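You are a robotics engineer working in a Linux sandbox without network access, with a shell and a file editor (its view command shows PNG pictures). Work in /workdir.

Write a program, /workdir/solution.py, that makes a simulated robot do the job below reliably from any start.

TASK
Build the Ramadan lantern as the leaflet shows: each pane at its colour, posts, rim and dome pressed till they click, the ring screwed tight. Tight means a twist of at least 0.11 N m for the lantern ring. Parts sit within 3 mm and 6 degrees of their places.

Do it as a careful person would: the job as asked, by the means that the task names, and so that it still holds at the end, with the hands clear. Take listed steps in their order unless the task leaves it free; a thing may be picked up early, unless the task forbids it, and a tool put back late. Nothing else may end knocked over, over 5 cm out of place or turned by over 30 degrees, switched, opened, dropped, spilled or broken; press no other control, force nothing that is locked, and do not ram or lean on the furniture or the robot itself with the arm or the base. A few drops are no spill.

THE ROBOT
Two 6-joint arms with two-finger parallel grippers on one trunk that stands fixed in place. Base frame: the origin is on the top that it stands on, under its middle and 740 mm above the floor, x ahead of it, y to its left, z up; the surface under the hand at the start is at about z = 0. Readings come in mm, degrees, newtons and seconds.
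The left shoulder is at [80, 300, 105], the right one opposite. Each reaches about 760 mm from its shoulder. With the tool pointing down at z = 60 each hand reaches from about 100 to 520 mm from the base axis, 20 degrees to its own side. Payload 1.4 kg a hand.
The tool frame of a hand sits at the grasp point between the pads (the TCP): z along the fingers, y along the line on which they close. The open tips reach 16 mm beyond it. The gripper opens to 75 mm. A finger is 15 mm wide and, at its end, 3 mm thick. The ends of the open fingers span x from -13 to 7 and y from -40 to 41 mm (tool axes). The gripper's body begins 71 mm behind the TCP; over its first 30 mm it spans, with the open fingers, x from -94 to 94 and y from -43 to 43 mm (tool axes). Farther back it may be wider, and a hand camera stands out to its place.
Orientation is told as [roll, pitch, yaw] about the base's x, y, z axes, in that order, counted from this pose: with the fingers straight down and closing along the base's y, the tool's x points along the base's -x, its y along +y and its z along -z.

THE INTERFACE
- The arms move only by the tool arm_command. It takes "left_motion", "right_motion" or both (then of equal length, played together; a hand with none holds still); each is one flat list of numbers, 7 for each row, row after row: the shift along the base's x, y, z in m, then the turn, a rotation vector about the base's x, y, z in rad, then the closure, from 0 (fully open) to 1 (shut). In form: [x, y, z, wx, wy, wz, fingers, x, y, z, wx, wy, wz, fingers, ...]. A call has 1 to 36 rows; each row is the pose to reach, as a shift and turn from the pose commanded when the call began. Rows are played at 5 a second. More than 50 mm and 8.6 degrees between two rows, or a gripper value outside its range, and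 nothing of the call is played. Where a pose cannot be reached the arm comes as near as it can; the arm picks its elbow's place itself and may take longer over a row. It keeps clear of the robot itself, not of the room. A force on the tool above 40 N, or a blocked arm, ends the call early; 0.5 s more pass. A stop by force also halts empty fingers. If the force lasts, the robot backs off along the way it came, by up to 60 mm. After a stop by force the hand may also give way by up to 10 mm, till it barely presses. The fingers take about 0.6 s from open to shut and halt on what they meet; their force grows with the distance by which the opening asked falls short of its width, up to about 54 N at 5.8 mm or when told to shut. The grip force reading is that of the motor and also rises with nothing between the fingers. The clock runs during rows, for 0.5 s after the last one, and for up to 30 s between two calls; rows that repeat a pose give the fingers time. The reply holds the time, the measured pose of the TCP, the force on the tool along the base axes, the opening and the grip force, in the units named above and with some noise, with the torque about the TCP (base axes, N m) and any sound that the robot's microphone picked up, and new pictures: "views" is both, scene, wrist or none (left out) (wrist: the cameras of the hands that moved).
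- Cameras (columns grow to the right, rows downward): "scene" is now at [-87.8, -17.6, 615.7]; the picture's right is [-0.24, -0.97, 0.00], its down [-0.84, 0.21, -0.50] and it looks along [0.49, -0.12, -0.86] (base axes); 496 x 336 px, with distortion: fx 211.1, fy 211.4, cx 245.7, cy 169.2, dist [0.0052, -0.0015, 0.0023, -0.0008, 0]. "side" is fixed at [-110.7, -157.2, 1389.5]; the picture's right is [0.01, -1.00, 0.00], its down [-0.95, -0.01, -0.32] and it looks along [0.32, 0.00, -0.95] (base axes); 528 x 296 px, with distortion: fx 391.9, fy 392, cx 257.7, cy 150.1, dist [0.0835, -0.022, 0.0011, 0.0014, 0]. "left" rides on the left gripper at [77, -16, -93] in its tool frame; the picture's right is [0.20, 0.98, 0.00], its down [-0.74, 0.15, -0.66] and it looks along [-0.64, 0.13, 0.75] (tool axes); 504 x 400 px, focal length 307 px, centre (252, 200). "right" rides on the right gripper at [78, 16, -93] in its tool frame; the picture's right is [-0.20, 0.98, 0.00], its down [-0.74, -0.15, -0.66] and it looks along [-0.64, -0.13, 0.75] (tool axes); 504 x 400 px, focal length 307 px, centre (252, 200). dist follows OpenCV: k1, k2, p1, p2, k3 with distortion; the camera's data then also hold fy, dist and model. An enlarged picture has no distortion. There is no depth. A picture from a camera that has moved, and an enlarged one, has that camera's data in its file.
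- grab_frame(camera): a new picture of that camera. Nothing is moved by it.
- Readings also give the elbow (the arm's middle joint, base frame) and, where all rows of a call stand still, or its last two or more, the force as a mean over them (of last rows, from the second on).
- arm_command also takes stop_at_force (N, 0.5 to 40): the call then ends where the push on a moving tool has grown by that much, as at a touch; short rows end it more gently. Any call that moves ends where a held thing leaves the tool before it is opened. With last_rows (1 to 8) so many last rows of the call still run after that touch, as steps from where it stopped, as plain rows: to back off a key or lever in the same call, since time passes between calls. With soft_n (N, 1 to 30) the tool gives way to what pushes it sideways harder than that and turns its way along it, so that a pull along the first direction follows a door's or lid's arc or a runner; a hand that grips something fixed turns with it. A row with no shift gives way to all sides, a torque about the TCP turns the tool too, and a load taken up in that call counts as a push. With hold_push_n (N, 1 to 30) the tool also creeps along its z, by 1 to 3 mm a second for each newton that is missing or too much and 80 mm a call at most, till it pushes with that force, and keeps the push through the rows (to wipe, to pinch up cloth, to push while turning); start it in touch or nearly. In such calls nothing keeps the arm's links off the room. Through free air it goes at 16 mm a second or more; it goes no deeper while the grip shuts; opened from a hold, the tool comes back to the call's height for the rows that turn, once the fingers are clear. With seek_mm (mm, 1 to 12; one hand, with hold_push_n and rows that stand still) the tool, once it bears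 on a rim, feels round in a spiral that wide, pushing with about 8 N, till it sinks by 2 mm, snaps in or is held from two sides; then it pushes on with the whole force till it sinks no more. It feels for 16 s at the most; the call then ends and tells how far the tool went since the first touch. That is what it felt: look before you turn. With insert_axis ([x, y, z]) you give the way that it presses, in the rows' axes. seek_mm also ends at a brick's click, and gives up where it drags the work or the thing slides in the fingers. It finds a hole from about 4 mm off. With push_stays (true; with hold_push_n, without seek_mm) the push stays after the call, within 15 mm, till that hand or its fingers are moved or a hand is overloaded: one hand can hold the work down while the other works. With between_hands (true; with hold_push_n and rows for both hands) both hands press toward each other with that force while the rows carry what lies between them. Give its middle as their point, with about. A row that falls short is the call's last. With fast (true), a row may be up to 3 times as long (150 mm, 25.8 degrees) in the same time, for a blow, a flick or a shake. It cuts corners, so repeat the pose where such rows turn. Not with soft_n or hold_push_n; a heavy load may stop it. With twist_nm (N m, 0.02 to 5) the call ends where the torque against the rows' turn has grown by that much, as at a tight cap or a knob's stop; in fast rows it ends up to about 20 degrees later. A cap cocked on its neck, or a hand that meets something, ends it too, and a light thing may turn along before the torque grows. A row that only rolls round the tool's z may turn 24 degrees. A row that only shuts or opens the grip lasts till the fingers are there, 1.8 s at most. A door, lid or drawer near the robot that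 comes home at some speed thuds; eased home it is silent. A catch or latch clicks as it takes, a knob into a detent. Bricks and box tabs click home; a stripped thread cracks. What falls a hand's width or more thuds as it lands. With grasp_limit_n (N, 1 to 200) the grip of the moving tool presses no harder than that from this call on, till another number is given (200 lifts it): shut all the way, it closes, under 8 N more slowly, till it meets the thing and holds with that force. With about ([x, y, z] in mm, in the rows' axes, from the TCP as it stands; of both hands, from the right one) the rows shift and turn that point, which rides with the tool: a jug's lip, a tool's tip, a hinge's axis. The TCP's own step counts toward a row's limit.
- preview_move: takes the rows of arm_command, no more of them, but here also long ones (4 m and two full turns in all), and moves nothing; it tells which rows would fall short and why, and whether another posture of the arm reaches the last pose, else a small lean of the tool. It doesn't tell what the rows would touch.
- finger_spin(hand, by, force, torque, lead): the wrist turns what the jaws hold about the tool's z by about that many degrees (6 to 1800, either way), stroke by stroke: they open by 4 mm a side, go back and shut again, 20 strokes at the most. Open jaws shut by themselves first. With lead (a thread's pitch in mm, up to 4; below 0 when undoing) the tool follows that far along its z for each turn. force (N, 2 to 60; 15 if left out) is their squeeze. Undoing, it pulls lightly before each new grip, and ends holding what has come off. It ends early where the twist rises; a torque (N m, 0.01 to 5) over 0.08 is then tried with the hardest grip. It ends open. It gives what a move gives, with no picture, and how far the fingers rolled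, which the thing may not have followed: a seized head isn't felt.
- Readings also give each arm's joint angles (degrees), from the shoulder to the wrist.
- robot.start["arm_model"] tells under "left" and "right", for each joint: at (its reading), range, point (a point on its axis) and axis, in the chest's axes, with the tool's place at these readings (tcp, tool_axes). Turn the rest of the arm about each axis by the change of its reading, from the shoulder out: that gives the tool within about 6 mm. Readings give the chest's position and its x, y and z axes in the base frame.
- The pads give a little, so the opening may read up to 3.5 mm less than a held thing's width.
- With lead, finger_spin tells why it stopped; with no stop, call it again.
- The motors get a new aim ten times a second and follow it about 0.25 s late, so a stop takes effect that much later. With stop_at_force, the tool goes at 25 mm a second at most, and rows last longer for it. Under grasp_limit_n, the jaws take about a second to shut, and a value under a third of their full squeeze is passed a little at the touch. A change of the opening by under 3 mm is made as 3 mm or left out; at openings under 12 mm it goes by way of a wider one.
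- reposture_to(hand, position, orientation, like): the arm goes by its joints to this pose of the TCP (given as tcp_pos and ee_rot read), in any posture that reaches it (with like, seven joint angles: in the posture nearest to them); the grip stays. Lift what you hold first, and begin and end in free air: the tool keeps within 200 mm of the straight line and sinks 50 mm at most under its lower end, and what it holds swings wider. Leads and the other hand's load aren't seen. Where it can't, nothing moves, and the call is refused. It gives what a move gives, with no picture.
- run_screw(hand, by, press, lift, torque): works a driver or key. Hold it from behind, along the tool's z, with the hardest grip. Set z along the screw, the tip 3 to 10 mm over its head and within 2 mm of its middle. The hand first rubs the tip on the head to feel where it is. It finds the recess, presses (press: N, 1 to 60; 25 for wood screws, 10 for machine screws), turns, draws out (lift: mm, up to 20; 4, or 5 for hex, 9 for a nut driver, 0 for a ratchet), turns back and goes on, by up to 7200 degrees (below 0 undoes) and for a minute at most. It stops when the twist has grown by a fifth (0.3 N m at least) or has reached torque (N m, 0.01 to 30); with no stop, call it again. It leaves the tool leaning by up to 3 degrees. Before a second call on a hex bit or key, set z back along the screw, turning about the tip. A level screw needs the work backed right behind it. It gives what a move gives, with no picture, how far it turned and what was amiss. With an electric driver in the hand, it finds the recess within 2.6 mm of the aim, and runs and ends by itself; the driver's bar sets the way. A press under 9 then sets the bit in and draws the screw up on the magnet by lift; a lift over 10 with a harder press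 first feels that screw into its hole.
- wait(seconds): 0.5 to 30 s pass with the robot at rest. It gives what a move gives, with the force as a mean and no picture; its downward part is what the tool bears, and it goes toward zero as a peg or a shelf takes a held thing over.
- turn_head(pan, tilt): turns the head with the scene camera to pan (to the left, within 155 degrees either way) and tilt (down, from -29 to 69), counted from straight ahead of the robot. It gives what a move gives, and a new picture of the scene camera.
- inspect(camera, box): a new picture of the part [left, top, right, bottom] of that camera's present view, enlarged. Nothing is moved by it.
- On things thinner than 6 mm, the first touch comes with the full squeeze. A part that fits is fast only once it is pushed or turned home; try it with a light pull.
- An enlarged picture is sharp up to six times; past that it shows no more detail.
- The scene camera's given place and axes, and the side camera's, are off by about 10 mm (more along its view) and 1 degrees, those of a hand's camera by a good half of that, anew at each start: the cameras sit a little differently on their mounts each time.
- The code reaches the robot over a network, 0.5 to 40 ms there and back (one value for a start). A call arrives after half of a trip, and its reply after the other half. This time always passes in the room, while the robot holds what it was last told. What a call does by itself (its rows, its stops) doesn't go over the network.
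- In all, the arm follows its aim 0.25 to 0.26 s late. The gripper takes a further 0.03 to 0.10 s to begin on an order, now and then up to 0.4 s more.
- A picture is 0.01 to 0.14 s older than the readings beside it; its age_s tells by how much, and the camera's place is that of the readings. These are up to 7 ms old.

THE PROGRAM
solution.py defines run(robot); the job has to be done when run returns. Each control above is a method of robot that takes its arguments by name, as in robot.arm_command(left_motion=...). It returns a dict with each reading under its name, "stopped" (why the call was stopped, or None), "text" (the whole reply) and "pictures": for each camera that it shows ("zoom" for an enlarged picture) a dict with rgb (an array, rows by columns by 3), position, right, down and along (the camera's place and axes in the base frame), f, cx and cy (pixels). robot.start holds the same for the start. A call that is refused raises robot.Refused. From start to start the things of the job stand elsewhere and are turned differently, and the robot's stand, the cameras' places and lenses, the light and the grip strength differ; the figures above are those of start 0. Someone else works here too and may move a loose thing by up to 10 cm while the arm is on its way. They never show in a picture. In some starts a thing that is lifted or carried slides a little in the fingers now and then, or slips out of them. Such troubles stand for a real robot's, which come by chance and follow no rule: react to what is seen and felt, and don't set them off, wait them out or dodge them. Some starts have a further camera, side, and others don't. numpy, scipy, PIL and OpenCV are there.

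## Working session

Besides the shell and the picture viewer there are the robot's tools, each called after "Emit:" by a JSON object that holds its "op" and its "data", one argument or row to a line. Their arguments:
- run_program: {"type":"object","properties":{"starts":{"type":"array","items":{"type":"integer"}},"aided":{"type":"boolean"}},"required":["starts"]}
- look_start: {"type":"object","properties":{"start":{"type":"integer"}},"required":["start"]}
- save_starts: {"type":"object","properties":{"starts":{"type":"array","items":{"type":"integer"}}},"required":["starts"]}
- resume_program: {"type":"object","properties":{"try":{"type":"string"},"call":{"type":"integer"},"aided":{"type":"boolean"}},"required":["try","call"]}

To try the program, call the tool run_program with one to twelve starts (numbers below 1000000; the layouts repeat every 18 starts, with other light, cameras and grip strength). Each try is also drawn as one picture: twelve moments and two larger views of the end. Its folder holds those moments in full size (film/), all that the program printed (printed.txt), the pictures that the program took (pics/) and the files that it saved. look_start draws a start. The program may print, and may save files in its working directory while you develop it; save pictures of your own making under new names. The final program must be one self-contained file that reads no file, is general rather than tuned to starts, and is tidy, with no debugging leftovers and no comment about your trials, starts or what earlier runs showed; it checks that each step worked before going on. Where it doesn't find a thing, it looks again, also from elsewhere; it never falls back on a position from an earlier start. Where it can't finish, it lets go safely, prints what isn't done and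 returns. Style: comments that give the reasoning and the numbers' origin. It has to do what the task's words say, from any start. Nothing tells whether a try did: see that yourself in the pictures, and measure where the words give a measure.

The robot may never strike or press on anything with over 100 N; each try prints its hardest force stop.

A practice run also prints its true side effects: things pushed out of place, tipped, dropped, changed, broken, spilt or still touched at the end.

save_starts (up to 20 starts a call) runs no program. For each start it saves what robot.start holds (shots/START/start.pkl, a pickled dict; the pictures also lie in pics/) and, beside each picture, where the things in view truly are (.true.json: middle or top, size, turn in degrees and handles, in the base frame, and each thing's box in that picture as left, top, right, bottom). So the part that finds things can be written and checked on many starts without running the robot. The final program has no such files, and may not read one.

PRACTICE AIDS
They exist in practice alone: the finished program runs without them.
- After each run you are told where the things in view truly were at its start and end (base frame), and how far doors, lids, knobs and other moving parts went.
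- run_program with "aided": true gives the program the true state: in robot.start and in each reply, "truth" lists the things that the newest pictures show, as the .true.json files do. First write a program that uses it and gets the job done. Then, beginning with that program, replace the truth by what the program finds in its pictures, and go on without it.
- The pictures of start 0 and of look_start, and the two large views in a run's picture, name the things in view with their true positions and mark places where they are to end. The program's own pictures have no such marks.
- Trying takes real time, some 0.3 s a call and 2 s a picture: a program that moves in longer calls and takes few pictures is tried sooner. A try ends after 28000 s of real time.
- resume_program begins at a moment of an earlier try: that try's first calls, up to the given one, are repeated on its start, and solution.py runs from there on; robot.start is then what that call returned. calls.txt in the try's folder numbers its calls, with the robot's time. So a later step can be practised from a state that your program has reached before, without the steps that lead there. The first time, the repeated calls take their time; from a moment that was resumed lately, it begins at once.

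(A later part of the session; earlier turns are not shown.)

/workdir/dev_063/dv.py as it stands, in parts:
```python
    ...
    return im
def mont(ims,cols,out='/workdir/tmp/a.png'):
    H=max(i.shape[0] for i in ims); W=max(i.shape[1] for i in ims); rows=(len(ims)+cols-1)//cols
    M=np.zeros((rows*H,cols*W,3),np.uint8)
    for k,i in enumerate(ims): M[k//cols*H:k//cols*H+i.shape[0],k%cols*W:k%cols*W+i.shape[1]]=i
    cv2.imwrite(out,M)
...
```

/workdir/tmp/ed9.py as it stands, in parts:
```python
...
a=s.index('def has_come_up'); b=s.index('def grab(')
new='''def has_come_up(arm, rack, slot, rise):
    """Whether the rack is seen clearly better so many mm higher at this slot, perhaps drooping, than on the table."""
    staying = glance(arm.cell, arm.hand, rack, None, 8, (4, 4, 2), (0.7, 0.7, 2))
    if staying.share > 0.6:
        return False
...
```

Emit:
{"op": "run_program", "data": {
  "starts": [1120,1121,1122,1123,1124,1125,1126,1127,1128,1129,1130,1131]
}}

```text
start 1120: the program ran to its end; ended at 1483 s after 990 calls; force stops 0; side effects: none; picture: runs/066_start1120/film.png
truly, at the start (base frame, mm): lantern base middle [313.0, -123.0, 19.0], turned 115.0 degrees; lantern candle middle [408.0, 395.0, 29.0], turned -99.0 degrees; red pane middle [474.0, 304.0, 56.0], turned 2.0 degrees; green pane middle [477.0, 224.0, 56.0], turned 2.0 degrees; blue pane middle [480.0, 145.0, 56.0], turned 2.0 degrees; red pane middle [476.0, 264.0, 56.0], turned 2.0 degrees; green pane middle [478.0, 185.0, 56.0], turned 2.0 degrees; blue pane middle [481.0, 105.0, 56.0], turned 2.0 degrees; lantern crown middle [336.0, -607.0, 6.0], turned -35.0 degrees; lantern post middle [453.0, 40.0, 54.0], turned -90.0 degrees; lantern post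 middle [453.0, 0.0, 54.0], turned -90.0 degrees; lantern post middle [453.0, -40.0, 54.0], turned -90.0 degrees; lantern post middle [453.0, -80.0, 54.0], turned -90.0 degrees; lantern post middle [453.0, -120.0, 54.0], turned -90.0 degrees; lantern post middle [453.0, -160.0, 54.0], turned -90.0 degrees; lantern rim middle [219.0, 78.0, 8.0], turned 111.0 degrees
truly, at the end (base frame, mm): lantern base middle [226.0, 21.0, 19.0], turned 118.0 degrees; lantern candle middle [226.0, 22.0, 45.0], turned -159.0 degrees; red pane middle [183.0, -2.0, 67.0], turned -61.0 degrees; green pane middle [225.0, -27.0, 67.0], turned -2.0 degrees; blue pane middle [267.0, -4.0, 67.0], turned -122.0 degrees; red pane middle [269.0, 45.0, 67.0], turned -62.0 degrees; green pane middle [228.0, 70.0, 67.0], turned -2.0 degrees; blue pane middle [185.0, 47.0, 67.0], turned -122.0 degrees; lantern crown middle [225.0, 21.0, 208.0], turned 65.0 degrees; lantern post middle [200.0, 71.0, 79.0], turned -123.0 degrees; lantern post middle [170.0, 23.0, 79.0], turned -134.0 degrees; lantern post middle [256.0, 69.0, 79.0], turned -75.0 degrees; lantern post middle [197.0, -26.0, 79.0], turned -54.0 degrees; lantern post middle [282.0, 20.0, 79.0], turned -33.0 degrees; lantern post middle [253.0, -28.0, 79.0], turned -91.0 degrees; lantern rim middle [226.0, 21.0, 128.0], turned 118.0 degrees
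ring: the twist reads 0.29 N m
The lantern is built.

start 1121: the program ran to its end; ended at 1546 s after 1038 calls; force stops 0; side effects: none; picture: runs/066_start1121/film.png
truly, at the start (base frame, mm): lantern base middle [271.0, -156.0, 19.0], turned -176.0 degrees; lantern candle middle [120.0, -113.0, 29.0], turned 83.0 degrees; red pane middle [454.0, 340.0, 56.0], turned 1.0 degrees; green pane middle [455.0, 260.0, 56.0], turned 1.0 degrees; blue pane middle [457.0, 180.0, 56.0], turned 1.0 degrees; red pane middle [454.0, 300.0, 56.0], turned 1.0 degrees; green pane middle [456.0, 220.0, 56.0], turned 1.0 degrees; blue pane middle [457.0, 140.0, 56.0], turned 1.0 degrees; lantern crown middle [268.0, -445.0, 6.0], turned -149.0 degrees; lantern post middle [453.0, 40.0, 54.0], turned -90.0 degrees; lantern post middle [453.0, 0.0, 54.0], turned -90.0 degrees; lantern post middle [453.0, -40.0, 54.0], turned -90.0 degrees; lantern post middle [453.0, -80.0, 54.0], turned -90.0 degrees; lantern post middle [453.0, -120.0, 54.0], turned -90.0 degrees; lantern post middle [453.0, -160.0, 54.0], turned -90.0 degrees; lantern rim middle [329.0, 20.0, 8.0], turned -88.0 degrees
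truly, at the end (base frame, mm): lantern base middle [218.0, 37.0, 19.0], turned -178.0 degrees; lantern candle middle [218.0, 36.0, 45.0], turned 71.0 degrees; red pane middle [216.0, 85.0, 67.0], turned 2.0 degrees; green pane middle [175.0, 59.0, 67.0], turned -118.0 degrees; blue pane middle [261.0, 64.0, 67.0], turned -58.0 degrees; red pane middle [219.0, -9.0, 67.0], turned 2.0 degrees; green pane middle [260.0, 14.0, 67.0], turned -118.0 degrees; blue pane middle [179.0, 12.0, 67.0], turned -58.0 degrees; lantern crown middle [218.0, 37.0, 208.0], turned -49.0 degrees; lantern post middle [188.0, 84.0, 79.0], turned -127.0 degrees; lantern post middle [162.0, 35.0, 79.0], turned -43.0 degrees; lantern post middle [244.0, 86.0, 79.0], turned -59.0 degrees; lantern post middle [192.0, -13.0, 79.0], turned -60.0 degrees; lantern post middle [273.0, 39.0, 79.0], turned -43.0 degrees; lantern post middle [247.0, -10.0, 79.0], turned -57.0 degrees; lantern rim middle [218.0, 37.0, 128.0], turned -117.0 degrees
ring: the twist reads 0.22 N m
The lantern is built.

start 1122: the program ran to its end; ended at 1413 s after 1054 calls; force stops 0; side effects: none; picture: runs/066_start1122/film.png
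truly, at the start (base frame, mm): lantern base middle [268.0, -181.0, 19.0], turned -163.0 degrees; lantern candle middle [365.0, 203.0, 29.0], turned 119.0 degrees; red pane middle [455.0, 297.0, 56.0], turned 3.0 degrees; green pane middle [459.0, 217.0, 56.0], turned 3.0 degrees; blue pane middle [464.0, 137.0, 56.0], turned 3.0 degrees; red pane middle [457.0, 257.0, 56.0], turned 3.0 degrees; green pane middle [462.0, 177.0, 56.0], turned 3.0 degrees; blue pane middle [466.0, 97.0, 56.0], turned 3.0 degrees; lantern crown middle [366.0, -334.0, 6.0], turned 116.0 degrees; lantern post middle [455.0, 40.0, 54.0], turned -89.0 degrees; lantern post middle [456.0, 0.0, 54.0], turned -89.0 degrees; lantern post middle [457.0, -40.0, 54.0], turned -89.0 degrees; lantern post middle [458.0, -80.0, 54.0], turned -89.0 degrees; lantern post middle [459.0, -120.0, 54.0], turned -89.0 degrees; lantern post middle [459.0, -160.0, 54.0], turned -89.0 degrees; lantern rim middle [233.0, 86.0, 8.0], turned -70.0 degrees
truly, at the end (base frame, mm): lantern base middle [279.0, -288.0, 19.0], turned 104.0 degrees; lantern candle middle [261.0, -274.0, 41.0], turned 150.0 degrees; red pane middle [329.0, -276.0, 67.0], turned -76.0 degrees; green pane middle [294.0, -245.0, 68.0], turned 164.0 degrees; blue pane middle [244.0, -251.0, 67.0], turned -136.0 degrees; red pane middle [232.0, -299.0, 67.0], turned -76.0 degrees; green pane middle [266.0, -335.0, 67.0], turned 164.0 degrees; blue pane middle [313.0, -323.0, 67.0], turned -136.0 degrees; lantern crown middle [366.0, -334.0, 6.0], turned 116.0 degrees; lantern post middle [320.0, -249.0, 79.0], turned 162.0 degrees; lantern post middle [266.0, -233.0, 79.0], turned -113.0 degrees; lantern post middle [333.0, -304.0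, 79.0], turned -153.0 degrees; lantern post middle [226.0, -272.0, 79.0], turned -138.0 degrees; lantern post middle [293.0, -342.0, 79.0], turned -118.0 degrees; lantern post middle [239.0, -327.0, 79.0], turned -153.0 degrees; lantern rim middle [279.0, -288.0, 128.0], turned -137.0 degrees
dome: the lantern is not where it was
dome: the base is nowhere to be seen
dome: the base is nowhere to be seen
dome: the base is nowhere to be seen
dome: the right arm fell short: stopped in row 34 (right hand): the arm was blocked; the commanded pose is now the measured one
dome: the base is nowhere to be seen
dome: the dome is nowhere to be seen
dome: the dome is nowhere to be seen
Giving up: no success with the dome in 8 tries. Not done: dome, crown, ring, the clicks, tightening the ring.

start 1123: the program ran to its end; ended at 1511 s after 979 calls; force stops 0; side effects: none; picture: runs/066_start1123/film.png
truly, at the start (base frame, mm): lantern base middle [240.0, -121.0, 19.0], turned -20.0 degrees; lantern candle middle [514.0, 118.0, 29.0], turned -102.0 degrees; red pane middle [448.0, 348.0, 56.0], turned 0.0 degrees; green pane middle [448.0, 268.0, 56.0], turned 0.0 degrees; blue pane middle [448.0, 188.0, 56.0], turned 0.0 degrees; red pane middle [448.0, 308.0, 56.0], turned 0.0 degrees; green pane middle [448.0, 228.0, 56.0], turned 0.0 degrees; blue pane middle [448.0, 148.0, 56.0], turned 0.0 degrees; lantern crown middle [359.0, -493.0, 6.0], turned 47.0 degrees; lantern post middle [453.0, 40.0, 54.0], turned -90.0 degrees; lantern post middle [453.0, 0.0, 54.0], turned -90.0 degrees; lantern post middle [453.0, -40.0, 54.0], turned -90.0 degrees; lantern post middle [453.0, -80.0, 54.0], turned -90.0 degrees; lantern post middle [453.0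, -120.0, 54.0], turned -90.0 degrees; lantern post middle [453.0, -160.0, 54.0], turned -90.0 degrees; lantern rim middle [326.0, 75.0, 8.0], turned -81.0 degrees
truly, at the end (base frame, mm): lantern base middle [192.0, -13.0, 19.0], turned -9.0 degrees; lantern candle middle [192.0, -13.0, 45.0], turned -30.0 degrees; red pane middle [199.0, 32.0, 67.0], turned -9.0 degrees; green pane middle [155.0, 18.0, 67.0], turned -129.0 degrees; blue pane middle [237.0, 5.0, 67.0], turned -69.0 degrees; red pane middle [184.0, -63.0, 67.0], turned -9.0 degrees; green pane middle [230.0, -43.0, 67.0], turned -129.0 degrees; blue pane middle [146.0, -30.0, 67.0], turned -69.0 degrees; lantern crown middle [192.0, -13.0, 208.0], turned 134.0 degrees; lantern post middle [172.0, 39.0, 79.0], turned -125.0 degrees; lantern post middle [137.0, -4.0, 79.0], turned -129.0 degrees; lantern post middle [227.0, 31.0, 79.0], turned -86.0 degrees; lantern post middle [157.0, -56.0, 79.0], turned -70.0 degrees; lantern post middle [247.0, -22.0, 79.0], turned -42.0 degrees; lantern post middle [212.0, -65.0, 79.0], turned -98.0 degrees; lantern rim middle [192.0, -13.0, 128.0], turned -130.0 degrees
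ring: the twist reads 0.26 N m
The lantern is built.

start 1124: the program ran to its end; ended at 1371 s after 923 calls; force stops 0; side effects: none; picture: runs/066_start1124/film.png
truly, at the start (base frame, mm): lantern base middle [333.0, -105.0, 19.0], turned -90.0 degrees; lantern candle middle [404.0, 435.0, 29.0], turned 116.0 degrees; red pane middle [453.0, 343.0, 56.0], turned 0.0 degrees; green pane middle [453.0, 263.0, 56.0], turned 0.0 degrees; blue pane middle [453.0, 183.0, 56.0], turned 0.0 degrees; red pane middle [453.0, 303.0, 56.0], turned 0.0 degrees; green pane middle [453.0, 223.0, 56.0], turned 0.0 degrees; blue pane middle [453.0, 143.0, 56.0], turned 0.0 degrees; lantern crown middle [308.0, -540.0, 6.0], turned -146.0 degrees; lantern post middle [453.0, 90.0, 54.0], turned -90.0 degrees; lantern post middle [453.0, 50.0, 54.0], turned -90.0 degrees; lantern post middle [453.0, 10.0, 54.0], turned -90.0 degrees; lantern post middle [453.0, -30.0, 54.0], turned -90.0 degrees; lantern post middle [453.0, -70.0, 54.0], turned -90.0 degrees; lantern post middle [453.0, -110.0, 54.0], turned -90.0 degrees; lantern rim middle [299.0, 162.0, 8.0], turned -133.0 degrees
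truly, at the end (base frame, mm): lantern base middle [210.0, 17.0, 19.0], turned -63.0 degrees; lantern candle middle [211.0, 17.0, 45.0], turned 54.0 degrees; red pane middle [254.0, 39.0, 67.0], turned -63.0 degrees; green pane middle [213.0, 65.0, 67.0], turned -3.0 degrees; blue pane middle [249.0, -8.0, 67.0], turned -123.0 degrees; red pane middle [167.0, -6.0, 67.0], turned -63.0 degrees; green pane middle [207.0, -32.0, 67.0], turned -3.0 degrees; blue pane middle [170.0, 43.0, 67.0], turned -123.0 degrees; lantern crown middle [211.0, 17.0, 208.0], turned -43.0 degrees; lantern post middle [185.0, 67.0, 79.0], turned -121.0 degrees; lantern post middle [154.0, 20.0, 79.0], turned -149.0 degrees; lantern post middle [241.0, 64.0, 79.0], turned -91.0 degrees; lantern post middle [180.0, -30.0, 79.0], turned -75.0 degrees; lantern post middle [266.0, 14.0, 79.0], turned -33.0 degrees; lantern post middle [236.0, -33.0, 79.0], turned -94.0 degrees; lantern rim middle [210.0, 17.0, 128.0], turned 177.0 degrees
ring: the twist reads 0.23 N m
The lantern is built.

start 1125: the program ran to its end; ended at 1588 s after 1028 calls; force stops 0; side effects: none; picture: runs/066_start1125/film.png
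truly, at the start (base frame, mm): lantern base middle [333.0, -150.0, 19.0], turned -89.0 degrees; lantern candle middle [452.0, 387.0, 29.0], turned 102.0 degrees; red pane middle [448.0, 324.0, 56.0], turned 6.0 degrees; green pane middle [456.0, 244.0, 56.0], turned 6.0 degrees; blue pane middle [464.0, 164.0, 56.0], turned 6.0 degrees; red pane middle [452.0, 284.0, 56.0], turned 6.0 degrees; green pane middle [460.0, 204.0, 56.0], turned 6.0 degrees; blue pane middle [467.0, 125.0, 56.0], turned 6.0 degrees; lantern crown middle [361.0, -423.0, 6.0], turned 61.0 degrees; lantern post middle [453.0, 40.0, 54.0], turned -90.0 degrees; lantern post middle [453.0, 0.0, 54.0], turned -90.0 degrees; lantern post middle [453.0, -40.0, 54.0], turned -90.0 degrees; lantern post middle [453.0, -80.0, 54.0], turned -90.0 degrees; lantern post middle [453.0, -120.0, 54.0], turned -90.0 degrees; lantern post middle [453.0, -160.0, 54.0], turned -90.0 degrees; lantern rim middle [288.0, 43.0, 8.0], turned -90.0 degrees
truly, at the end (base frame, mm): lantern base middle [225.0, 39.0, 19.0], turned -116.0 degrees; lantern candle middle [225.0, 40.0, 45.0], turned 41.0 degrees; red pane middle [268.0, 18.0, 67.0], turned -116.0 degrees; green pane middle [185.0, 12.0, 67.0], turned -56.0 degrees; blue pane middle [228.0, -9.0, 67.0], turned 3.0 degrees; red pane middle [184.0, 60.0, 67.0], turned -116.0 degrees; green pane middle [265.0, 66.0, 67.0], turned -56.0 degrees; blue pane middle [222.0, 88.0, 67.0], turned 4.0 degrees; lantern crown middle [224.0, 39.0, 208.0], turned 155.0 degrees; lantern post middle [194.0, 86.0, 79.0], turned -123.0 degrees; lantern post middle [169.0, 36.0, 79.0], turned -57.0 degrees; lantern post middle [250.0, 89.0, 79.0], turned -60.0 degrees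; lantern post middle [200.0, -11.0, 79.0], turned -60.0 degrees; lantern post middle [281.0, 43.0, 79.0], turned -26.0 degrees; lantern post middle [256.0, -7.0, 79.0], turned -96.0 degrees; lantern rim middle [225.0, 39.0, 128.0], turned -57.0 degrees
dome: the dome is not seen in its place
ring: the twist reads 0.23 N m
The lantern is built.

start 1126: the program ran to its end; ended at 1512 s after 1014 calls; force stops 0; side effects: none; picture: runs/066_start1126/film.png
truly, at the start (base frame, mm): lantern base middle [247.0, -101.0, 19.0], turned 174.0 degrees; lantern candle middle [515.0, 198.0, 29.0], turned 5.0 degrees; red pane middle [434.0, 369.0, 56.0], turned 5.0 degrees; green pane middle [442.0, 290.0, 56.0], turned 5.0 degrees; blue pane middle [450.0, 210.0, 56.0], turned 5.0 degrees; red pane middle [438.0, 330.0, 56.0], turned 5.0 degrees; green pane middle [446.0, 250.0, 56.0], turned 5.0 degrees; blue pane middle [453.0, 170.0, 56.0], turned 5.0 degrees; lantern crown middle [324.0, -412.0, 6.0], turned -75.0 degrees; lantern post middle [451.0, 91.0, 54.0], turned -91.0 degrees; lantern post middle [450.0, 51.0, 54.0], turned -91.0 degrees; lantern post middle [449.0, 11.0, 54.0], turned -91.0 degrees; lantern post middle [448.0, -29.0, 54.0], turned -91.0 degrees; lantern post middle [447.0, -69.0, 54.0], turned -91.0 degrees; lantern post middle [446.0, -109.0, 54.0], turned -91.0 degrees; lantern rim middle [279.0, 132.0, 8.0], turned 151.0 degrees
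truly, at the end (base frame, mm): lantern base middle [196.0, -12.0, 19.0], turned 170.0 degrees; lantern candle middle [195.0, -12.0, 45.0], turned 95.0 degrees; red pane middle [204.0, 35.0, 67.0], turned -10.0 degrees; green pane middle [157.0, 21.0, 67.0], turned -130.0 degrees; blue pane middle [239.0, 3.0, 67.0], turned -70.0 degrees; red pane middle [188.0, -58.0, 67.0], turned -10.0 degrees; green pane middle [233.0, -44.0, 67.0], turned -130.0 degrees; blue pane middle [150.0, -29.0, 67.0], turned -70.0 degrees; lantern crown middle [196.0, -13.0, 208.0], turned -18.0 degrees; lantern post middle [177.0, 40.0, 79.0], turned -130.0 degrees; lantern post middle [141.0, -3.0, 79.0], turned -159.0 degrees; lantern post middle [232.0, 30.0, 79.0], turned -100.0 degrees; lantern post middle [160.0, -55.0, 79.0], turned -90.0 degrees; lantern post middle [251.0, -22.0, 79.0], turned -59.0 degrees; lantern post middle [215.0, -65.0, 79.0], turned -115.0 degrees; lantern rim middle [196.0, -12.0, 128.0], turned 110.0 degrees
base: the base is not where it was
ring: the twist reads 0.22 N m
The lantern is built.

start 1127: the program ran to its end; ended at 1555 s after 1050 calls; force stops 0; side effects: none; picture: runs/066_start1127/film.png
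truly, at the start (base frame, mm): lantern base middle [290.0, -122.0, 19.0], turned -9.0 degrees; lantern candle middle [357.0, 276.0, 29.0], turned -131.0 degrees; red pane middle [449.0, 298.0, 56.0], turned 2.0 degrees; green pane middle [451.0, 218.0, 56.0], turned 2.0 degrees; blue pane middle [453.0, 138.0, 56.0], turned 2.0 degrees; red pane middle [450.0, 258.0, 56.0], turned 2.0 degrees; green pane middle [452.0, 178.0, 56.0], turned 2.0 degrees; blue pane middle [455.0, 98.0, 56.0], turned 2.0 degrees; lantern crown middle [332.0, -314.0, 6.0], turned 132.0 degrees; lantern post middle [453.0, 40.0, 54.0], turned -90.0 degrees; lantern post middle [453.0, 0.0, 54.0], turned -90.0 degrees; lantern post middle [453.0, -40.0, 54.0], turned -90.0 degrees; lantern post middle [453.0, -80.0, 54.0], turned -90.0 degrees; lantern post middle [453.0, -120.0, 54.0], turned -90.0 degrees; lantern post middle [453.0, -160.0, 54.0], turned -90.0 degrees; lantern rim middle [266.0, 87.0, 8.0], turned -120.0 degrees
truly, at the end (base frame, mm): lantern base middle [231.0, 24.0, 19.0], turned 2.0 degrees; lantern candle middle [231.0, 25.0, 45.0], turned -43.0 degrees; red pane middle [233.0, -21.0, 67.0], turned 2.0 degrees; green pane middle [274.0, 1.0, 67.0], turned -118.0 degrees; blue pane middle [190.0, -1.0, 67.0], turned -58.0 degrees; red pane middle [229.0, 73.0, 67.0], turned 2.0 degrees; green pane middle [191.0, 46.0, 67.0], turned -118.0 degrees; blue pane middle [272.0, 50.0, 67.0], turned -58.0 degrees; lantern crown middle [230.0, 24.0, 208.0], turned -157.0 degrees; lantern post middle [201.0, 72.0, 79.0], turned -117.0 degrees; lantern post middle [175.0, 23.0, 79.0], turned -131.0 degrees; lantern post middle [257.0, 74.0, 79.0], turned -60.0 degrees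; lantern post middle [204.0, -25.0, 79.0], turned -58.0 degrees; lantern post middle [287.0, 26.0, 79.0], turned -18.0 degrees; lantern post middle [260.0, -23.0, 79.0], turned -74.0 degrees; lantern rim middle [231.0, 24.0, 128.0], turned -118.0 degrees
ring: the twist reads 0.24 N m
The lantern is built.

start 1128: the program ran to its end; ended at 1490 s after 980 calls; force stops 0; side effects: none; picture: runs/066_start1128/film.png
truly, at the start (base frame, mm): lantern base middle [335.0, -110.0, 19.0], turned -87.0 degrees; lantern candle middle [337.0, 400.0, 29.0], turned -149.0 degrees; red pane middle [461.0, 346.0, 56.0], turned 10.0 degrees; green pane middle [475.0, 268.0, 56.0], turned 10.0 degrees; blue pane middle [488.0, 189.0, 56.0], turned 10.0 degrees; red pane middle [468.0, 307.0, 56.0], turned 10.0 degrees; green pane middle [481.0, 228.0, 56.0], turned 10.0 degrees; blue pane middle [495.0, 149.0, 56.0], turned 10.0 degrees; lantern crown middle [174.0, -211.0, 6.0], turned -109.0 degrees; lantern post middle [452.0, 92.0, 54.0], turned -92.0 degrees; lantern post middle [451.0, 52.0, 54.0], turned -92.0 degrees; lantern post middle [449.0, 12.0, 54.0], turned -92.0 degrees; lantern post middle [448.0, -28.0, 54.0], turned -92.0 degrees; lantern post middle [447.0, -68.0, 54.0], turned -92.0 degrees; lantern post middle [445.0, -108.0, 54.0], turned -92.0 degrees; lantern rim middle [295.0, 138.0, 8.0], turned 111.0 degrees
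truly, at the end (base frame, mm): lantern base middle [189.0, 4.0, 19.0], turned -68.0 degrees; lantern candle middle [190.0, 4.0, 45.0], turned 158.0 degrees; red pane middle [145.0, -15.0, 67.0], turned -67.0 degrees; green pane middle [195.0, 49.0, 67.0], turned -8.0 degrees; blue pane middle [151.0, 33.0, 67.0], turned -127.0 degrees; red pane middle [234.0, 23.0, 67.0], turned -68.0 degrees; green pane middle [183.0, -44.0, 67.0], turned -7.0 degrees; blue pane middle [228.0, -26.0, 67.0], turned -128.0 degrees; lantern crown middle [189.0, 4.0, 208.0], turned -135.0 degrees; lantern post middle [168.0, 56.0, 79.0], turned -143.0 degrees; lantern post middle [134.0, 11.0, 79.0], turned -159.0 degrees; lantern post middle [223.0, 48.0, 79.0], turned -114.0 degrees; lantern post middle [155.0, -41.0, 79.0], turned -80.0 degrees; lantern post middle [245.0, -3.0, 79.0], turned -48.0 degrees; lantern post middle [211.0, -48.0, 79.0], turned -95.0 degrees; lantern rim middle [189.0, 4.0, 128.0], turned 53.0 degrees
rim: the left arm fell short: stopped in row 4 (left hand): the held thing left the tool; the commanded pose is now the measured one
ring: the twist reads 0.25 N m
The lantern is built.

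start 1129: the program ran to its end; ended at 1674 s after 1094 calls; force stops 0; side effects: none; picture: runs/066_start1129/film.png
truly, at the start (base frame, mm): lantern base middle [186.0, -69.0, 19.0], turned 11.0 degrees; lantern candle middle [310.0, -28.0, 29.0], turned 124.0 degrees; red pane middle [392.0, 357.0, 56.0], turned -9.0 degrees; green pane middle [379.0, 278.0, 56.0], turned -9.0 degrees; blue pane middle [367.0, 199.0, 56.0], turned -9.0 degrees; red pane middle [385.0, 318.0, 56.0], turned -9.0 degrees; green pane middle [373.0, 239.0, 56.0], turned -9.0 degrees; blue pane middle [360.0, 160.0, 56.0], turned -9.0 degrees; lantern crown middle [310.0, -143.0, 6.0], turned -81.0 degrees; lantern post middle [450.0, 91.0, 54.0], turned -94.0 degrees; lantern post middle [447.0, 51.0, 54.0], turned -94.0 degrees; lantern post middle [444.0, 11.0, 54.0], turned -94.0 degrees; lantern post middle [442.0, -29.0, 54.0], turned -94.0 degrees; lantern post middle [439.0, -69.0, 54.0], turned -94.0 degrees; lantern post middle [437.0, -109.0, 54.0], turned -94.0 degrees; lantern rim middle [221.0, 149.0, 8.0], turned -86.0 degrees
truly, at the end (base frame, mm): lantern base middle [189.0, -10.0, 19.0], turned -9.0 degrees; lantern candle middle [190.0, -10.0, 45.0], turned 134.0 degrees; red pane middle [181.0, -60.0, 67.0], turned -9.0 degrees; green pane middle [225.0, -39.0, 67.0], turned -129.0 degrees; blue pane middle [235.0, 7.0, 67.0], turned -69.0 degrees; red pane middle [197.0, 38.0, 67.0], turned -9.0 degrees; green pane middle [152.0, 21.0, 67.0], turned -129.0 degrees; blue pane middle [144.0, -27.0, 67.0], turned -69.0 degrees; lantern crown middle [189.0, -10.0, 208.0], turned -60.0 degrees; lantern post middle [170.0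, 43.0, 79.0], turned -55.0 degrees; lantern post middle [225.0, 33.0, 79.0], turned -113.0 degrees; lantern post middle [134.0, -1.0, 79.0], turned 7.0 degrees; lantern post middle [245.0, -19.0, 79.0], turned -24.0 degrees; lantern post middle [154.0, -53.0, 79.0], turned -52.0 degrees; lantern post middle [209.0, -62.0, 79.0], turned -111.0 degrees; lantern rim middle [189.0, -10.0, 128.0], turned -129.0 degrees
post rack: no hand can drag the post rack
post rack: no hand can drag the post rack
post: the fingers missed the post
post rack: no hand can drag the post rack
post rack: no hand can drag the post rack
post: the fingers missed the post
post rack: no hand can drag the post rack
post rack: no hand can drag the post rack
ring: the twist reads 0.23 N m
The lantern is built.

start 1130: the program ran to its end; ended at 1509 s after 979 calls; force stops 0; side effects: none; picture: runs/066_start1130/film.png
truly, at the start (base frame, mm): lantern base middle [289.0, -129.0, 19.0], turned -33.0 degrees; lantern candle middle [265.0, 252.0, 29.0], turned -8.0 degrees; red pane middle [460.0, 327.0, 56.0], turned 6.0 degrees; green pane middle [468.0, 247.0, 56.0], turned 6.0 degrees; blue pane middle [476.0, 167.0, 56.0], turned 6.0 degrees; red pane middle [464.0, 287.0, 56.0], turned 6.0 degrees; green pane middle [472.0, 207.0, 56.0], turned 6.0 degrees; blue pane middle [480.0, 128.0, 56.0], turned 6.0 degrees; lantern crown middle [329.0, -506.0, 6.0], turned -92.0 degrees; lantern post middle [453.0, 40.0, 54.0], turned -90.0 degrees; lantern post middle [453.0, 0.0, 54.0], turned -90.0 degrees; lantern post middle [453.0, -40.0, 54.0], turned -90.0 degrees; lantern post middle [453.0, -80.0, 54.0], turned -90.0 degrees; lantern post middle [453.0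, -120.0, 54.0], turned -90.0 degrees; lantern post middle [453.0, -160.0, 54.0], turned -90.0 degrees; lantern rim middle [272.0, 106.0, 8.0], turned -155.0 degrees
truly, at the end (base frame, mm): lantern base middle [216.0, 21.0, 19.0], turned -62.0 degrees; lantern candle middle [215.0, 21.0, 45.0], turned -61.0 degrees; red pane middle [256.0, 42.0, 67.0], turned -62.0 degrees; green pane middle [218.0, 69.0, 67.0], turned -2.0 degrees; blue pane middle [175.0, 47.0, 67.0], turned -123.0 degrees; red pane middle [173.0, -2.0, 67.0], turned -62.0 degrees; green pane middle [214.0, -28.0, 67.0], turned -2.0 degrees; blue pane middle [257.0, -5.0, 67.0], turned -122.0 degrees; lantern crown middle [216.0, 21.0, 208.0], turned -10.0 degrees; lantern post middle [190.0, 70.0, 79.0], turned -127.0 degrees; lantern post middle [160.0, 23.0, 79.0], turned -47.0 degrees; lantern post middle [246.0, 68.0, 79.0], turned -64.0 degrees; lantern post middle [186.0, -27.0, 79.0], turned -63.0 degrees; lantern post middle [272.0, 18.0, 79.0], turned -46.0 degrees; lantern rim middle [216.0, 21.0, 128.0], turned 177.0 degrees; lantern dome middle [216.0, 21.0, 175.0], turned -63.0 degrees
ring: the twist reads 0.25 N m
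The lantern is built.

start 1131: the program ran to its end; ended at 1577 s after 1030 calls; force stops 0; side effects: none; picture: runs/066_start1131/film.png
truly, at the start (base frame, mm): lantern base middle [313.0, -78.0, 19.0], turned -109.0 degrees; lantern candle middle [509.0, 359.0, 29.0], turned 2.0 degrees; red pane middle [437.0, 400.0, 56.0], turned -22.0 degrees; green pane middle [407.0, 325.0, 56.0], turned -22.0 degrees; blue pane middle [377.0, 251.0, 56.0], turned -22.0 degrees; red pane middle [422.0, 363.0, 56.0], turned -22.0 degrees; green pane middle [392.0, 288.0, 56.0], turned -22.0 degrees; blue pane middle [362.0, 214.0, 56.0], turned -22.0 degrees; lantern crown middle [195.0, -419.0, 6.0], turned -41.0 degrees; lantern post middle [453.0, 90.0, 54.0], turned -90.0 degrees; lantern post middle [453.0, 50.0, 54.0], turned -90.0 degrees; lantern post middle [453.0, 10.0, 54.0], turned -90.0 degrees; lantern post middle [453.0, -30.0, 54.0], turned -90.0 degrees; lantern post middle [453.0, -70.0, 54.0], turned -90.0 degrees; lantern post middle [453.0, -110.0, 54.0], turned -90.0 degrees; lantern rim middle [335.0, 100.0, 8.0], turned -90.0 degrees
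truly, at the end (base frame, mm): lantern base middle [192.0, 5.0, 19.0], turned -128.0 degrees; lantern candle middle [192.0, 6.0, 45.0], turned -167.0 degrees; red pane middle [156.0, 33.0, 67.0], turned -128.0 degrees; green pane middle [147.0, -13.0, 67.0], turned -67.0 degrees; blue pane middle [185.0, -43.0, 67.0], turned -8.0 degrees; red pane middle [230.0, -25.0, 67.0], turned -128.0 degrees; green pane middle [237.0, 23.0, 67.0], turned -68.0 degrees; blue pane middle [199.0, 53.0, 67.0], turned -8.0 degrees; lantern crown middle [193.0, 5.0, 208.0], turned 82.0 degrees; lantern post middle [171.0, 57.0, 79.0], turned -116.0 degrees; lantern post middle [137.0, 13.0, 79.0], turned -142.0 degrees; lantern post middle [227.0, 49.0, 79.0], turned -97.0 degrees; lantern post middle [158.0, -39.0, 79.0], turned -80.0 degrees; lantern post middle [248.0, -3.0, 79.0], turned -37.0 degrees; lantern post middle [213.0, -47.0, 79.0], turned -112.0 degrees; lantern rim middle [192.0, 5.0, 128.0], turned -129.0 degrees
ring: the twist reads 0.22 N m
The lantern is built.
```

```bash
cd /workdir; ls runs/066_start1122/film; cat > tmp/end.py <<'E'
import cv2,glob,numpy as np
ims=[]
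for r in sorted(glob.glob('/workdir/runs/066_*')):
    i=cv2.imread(r+'/film.png'); 
    h=i.shape[0]; i=i[int(h*0.56):]
    i=cv2.resize(i,(660,int(660*i.shape[0]/i.shape[1])),interpolation=cv2.INTER_AREA); cv2.putText(i,r[-4:],(4,40),0,0.8,(0,255,255),2); ims.append(i)
cv2.imwrite('/workdir/tmp/a.png',np.vstack([np.hstack(ims[k:k+3]) for k in range(0,12,3)]))
E
python3 tmp/end.py
```

```text
00_0s.png
01_35s.png
02_95s.png
03_143s.png
04_230s.png
05_324s.png
06_495s.png
07_681s.png
08_839s.png
09_981s.png
10_1208s.png
11_1413s.png
```

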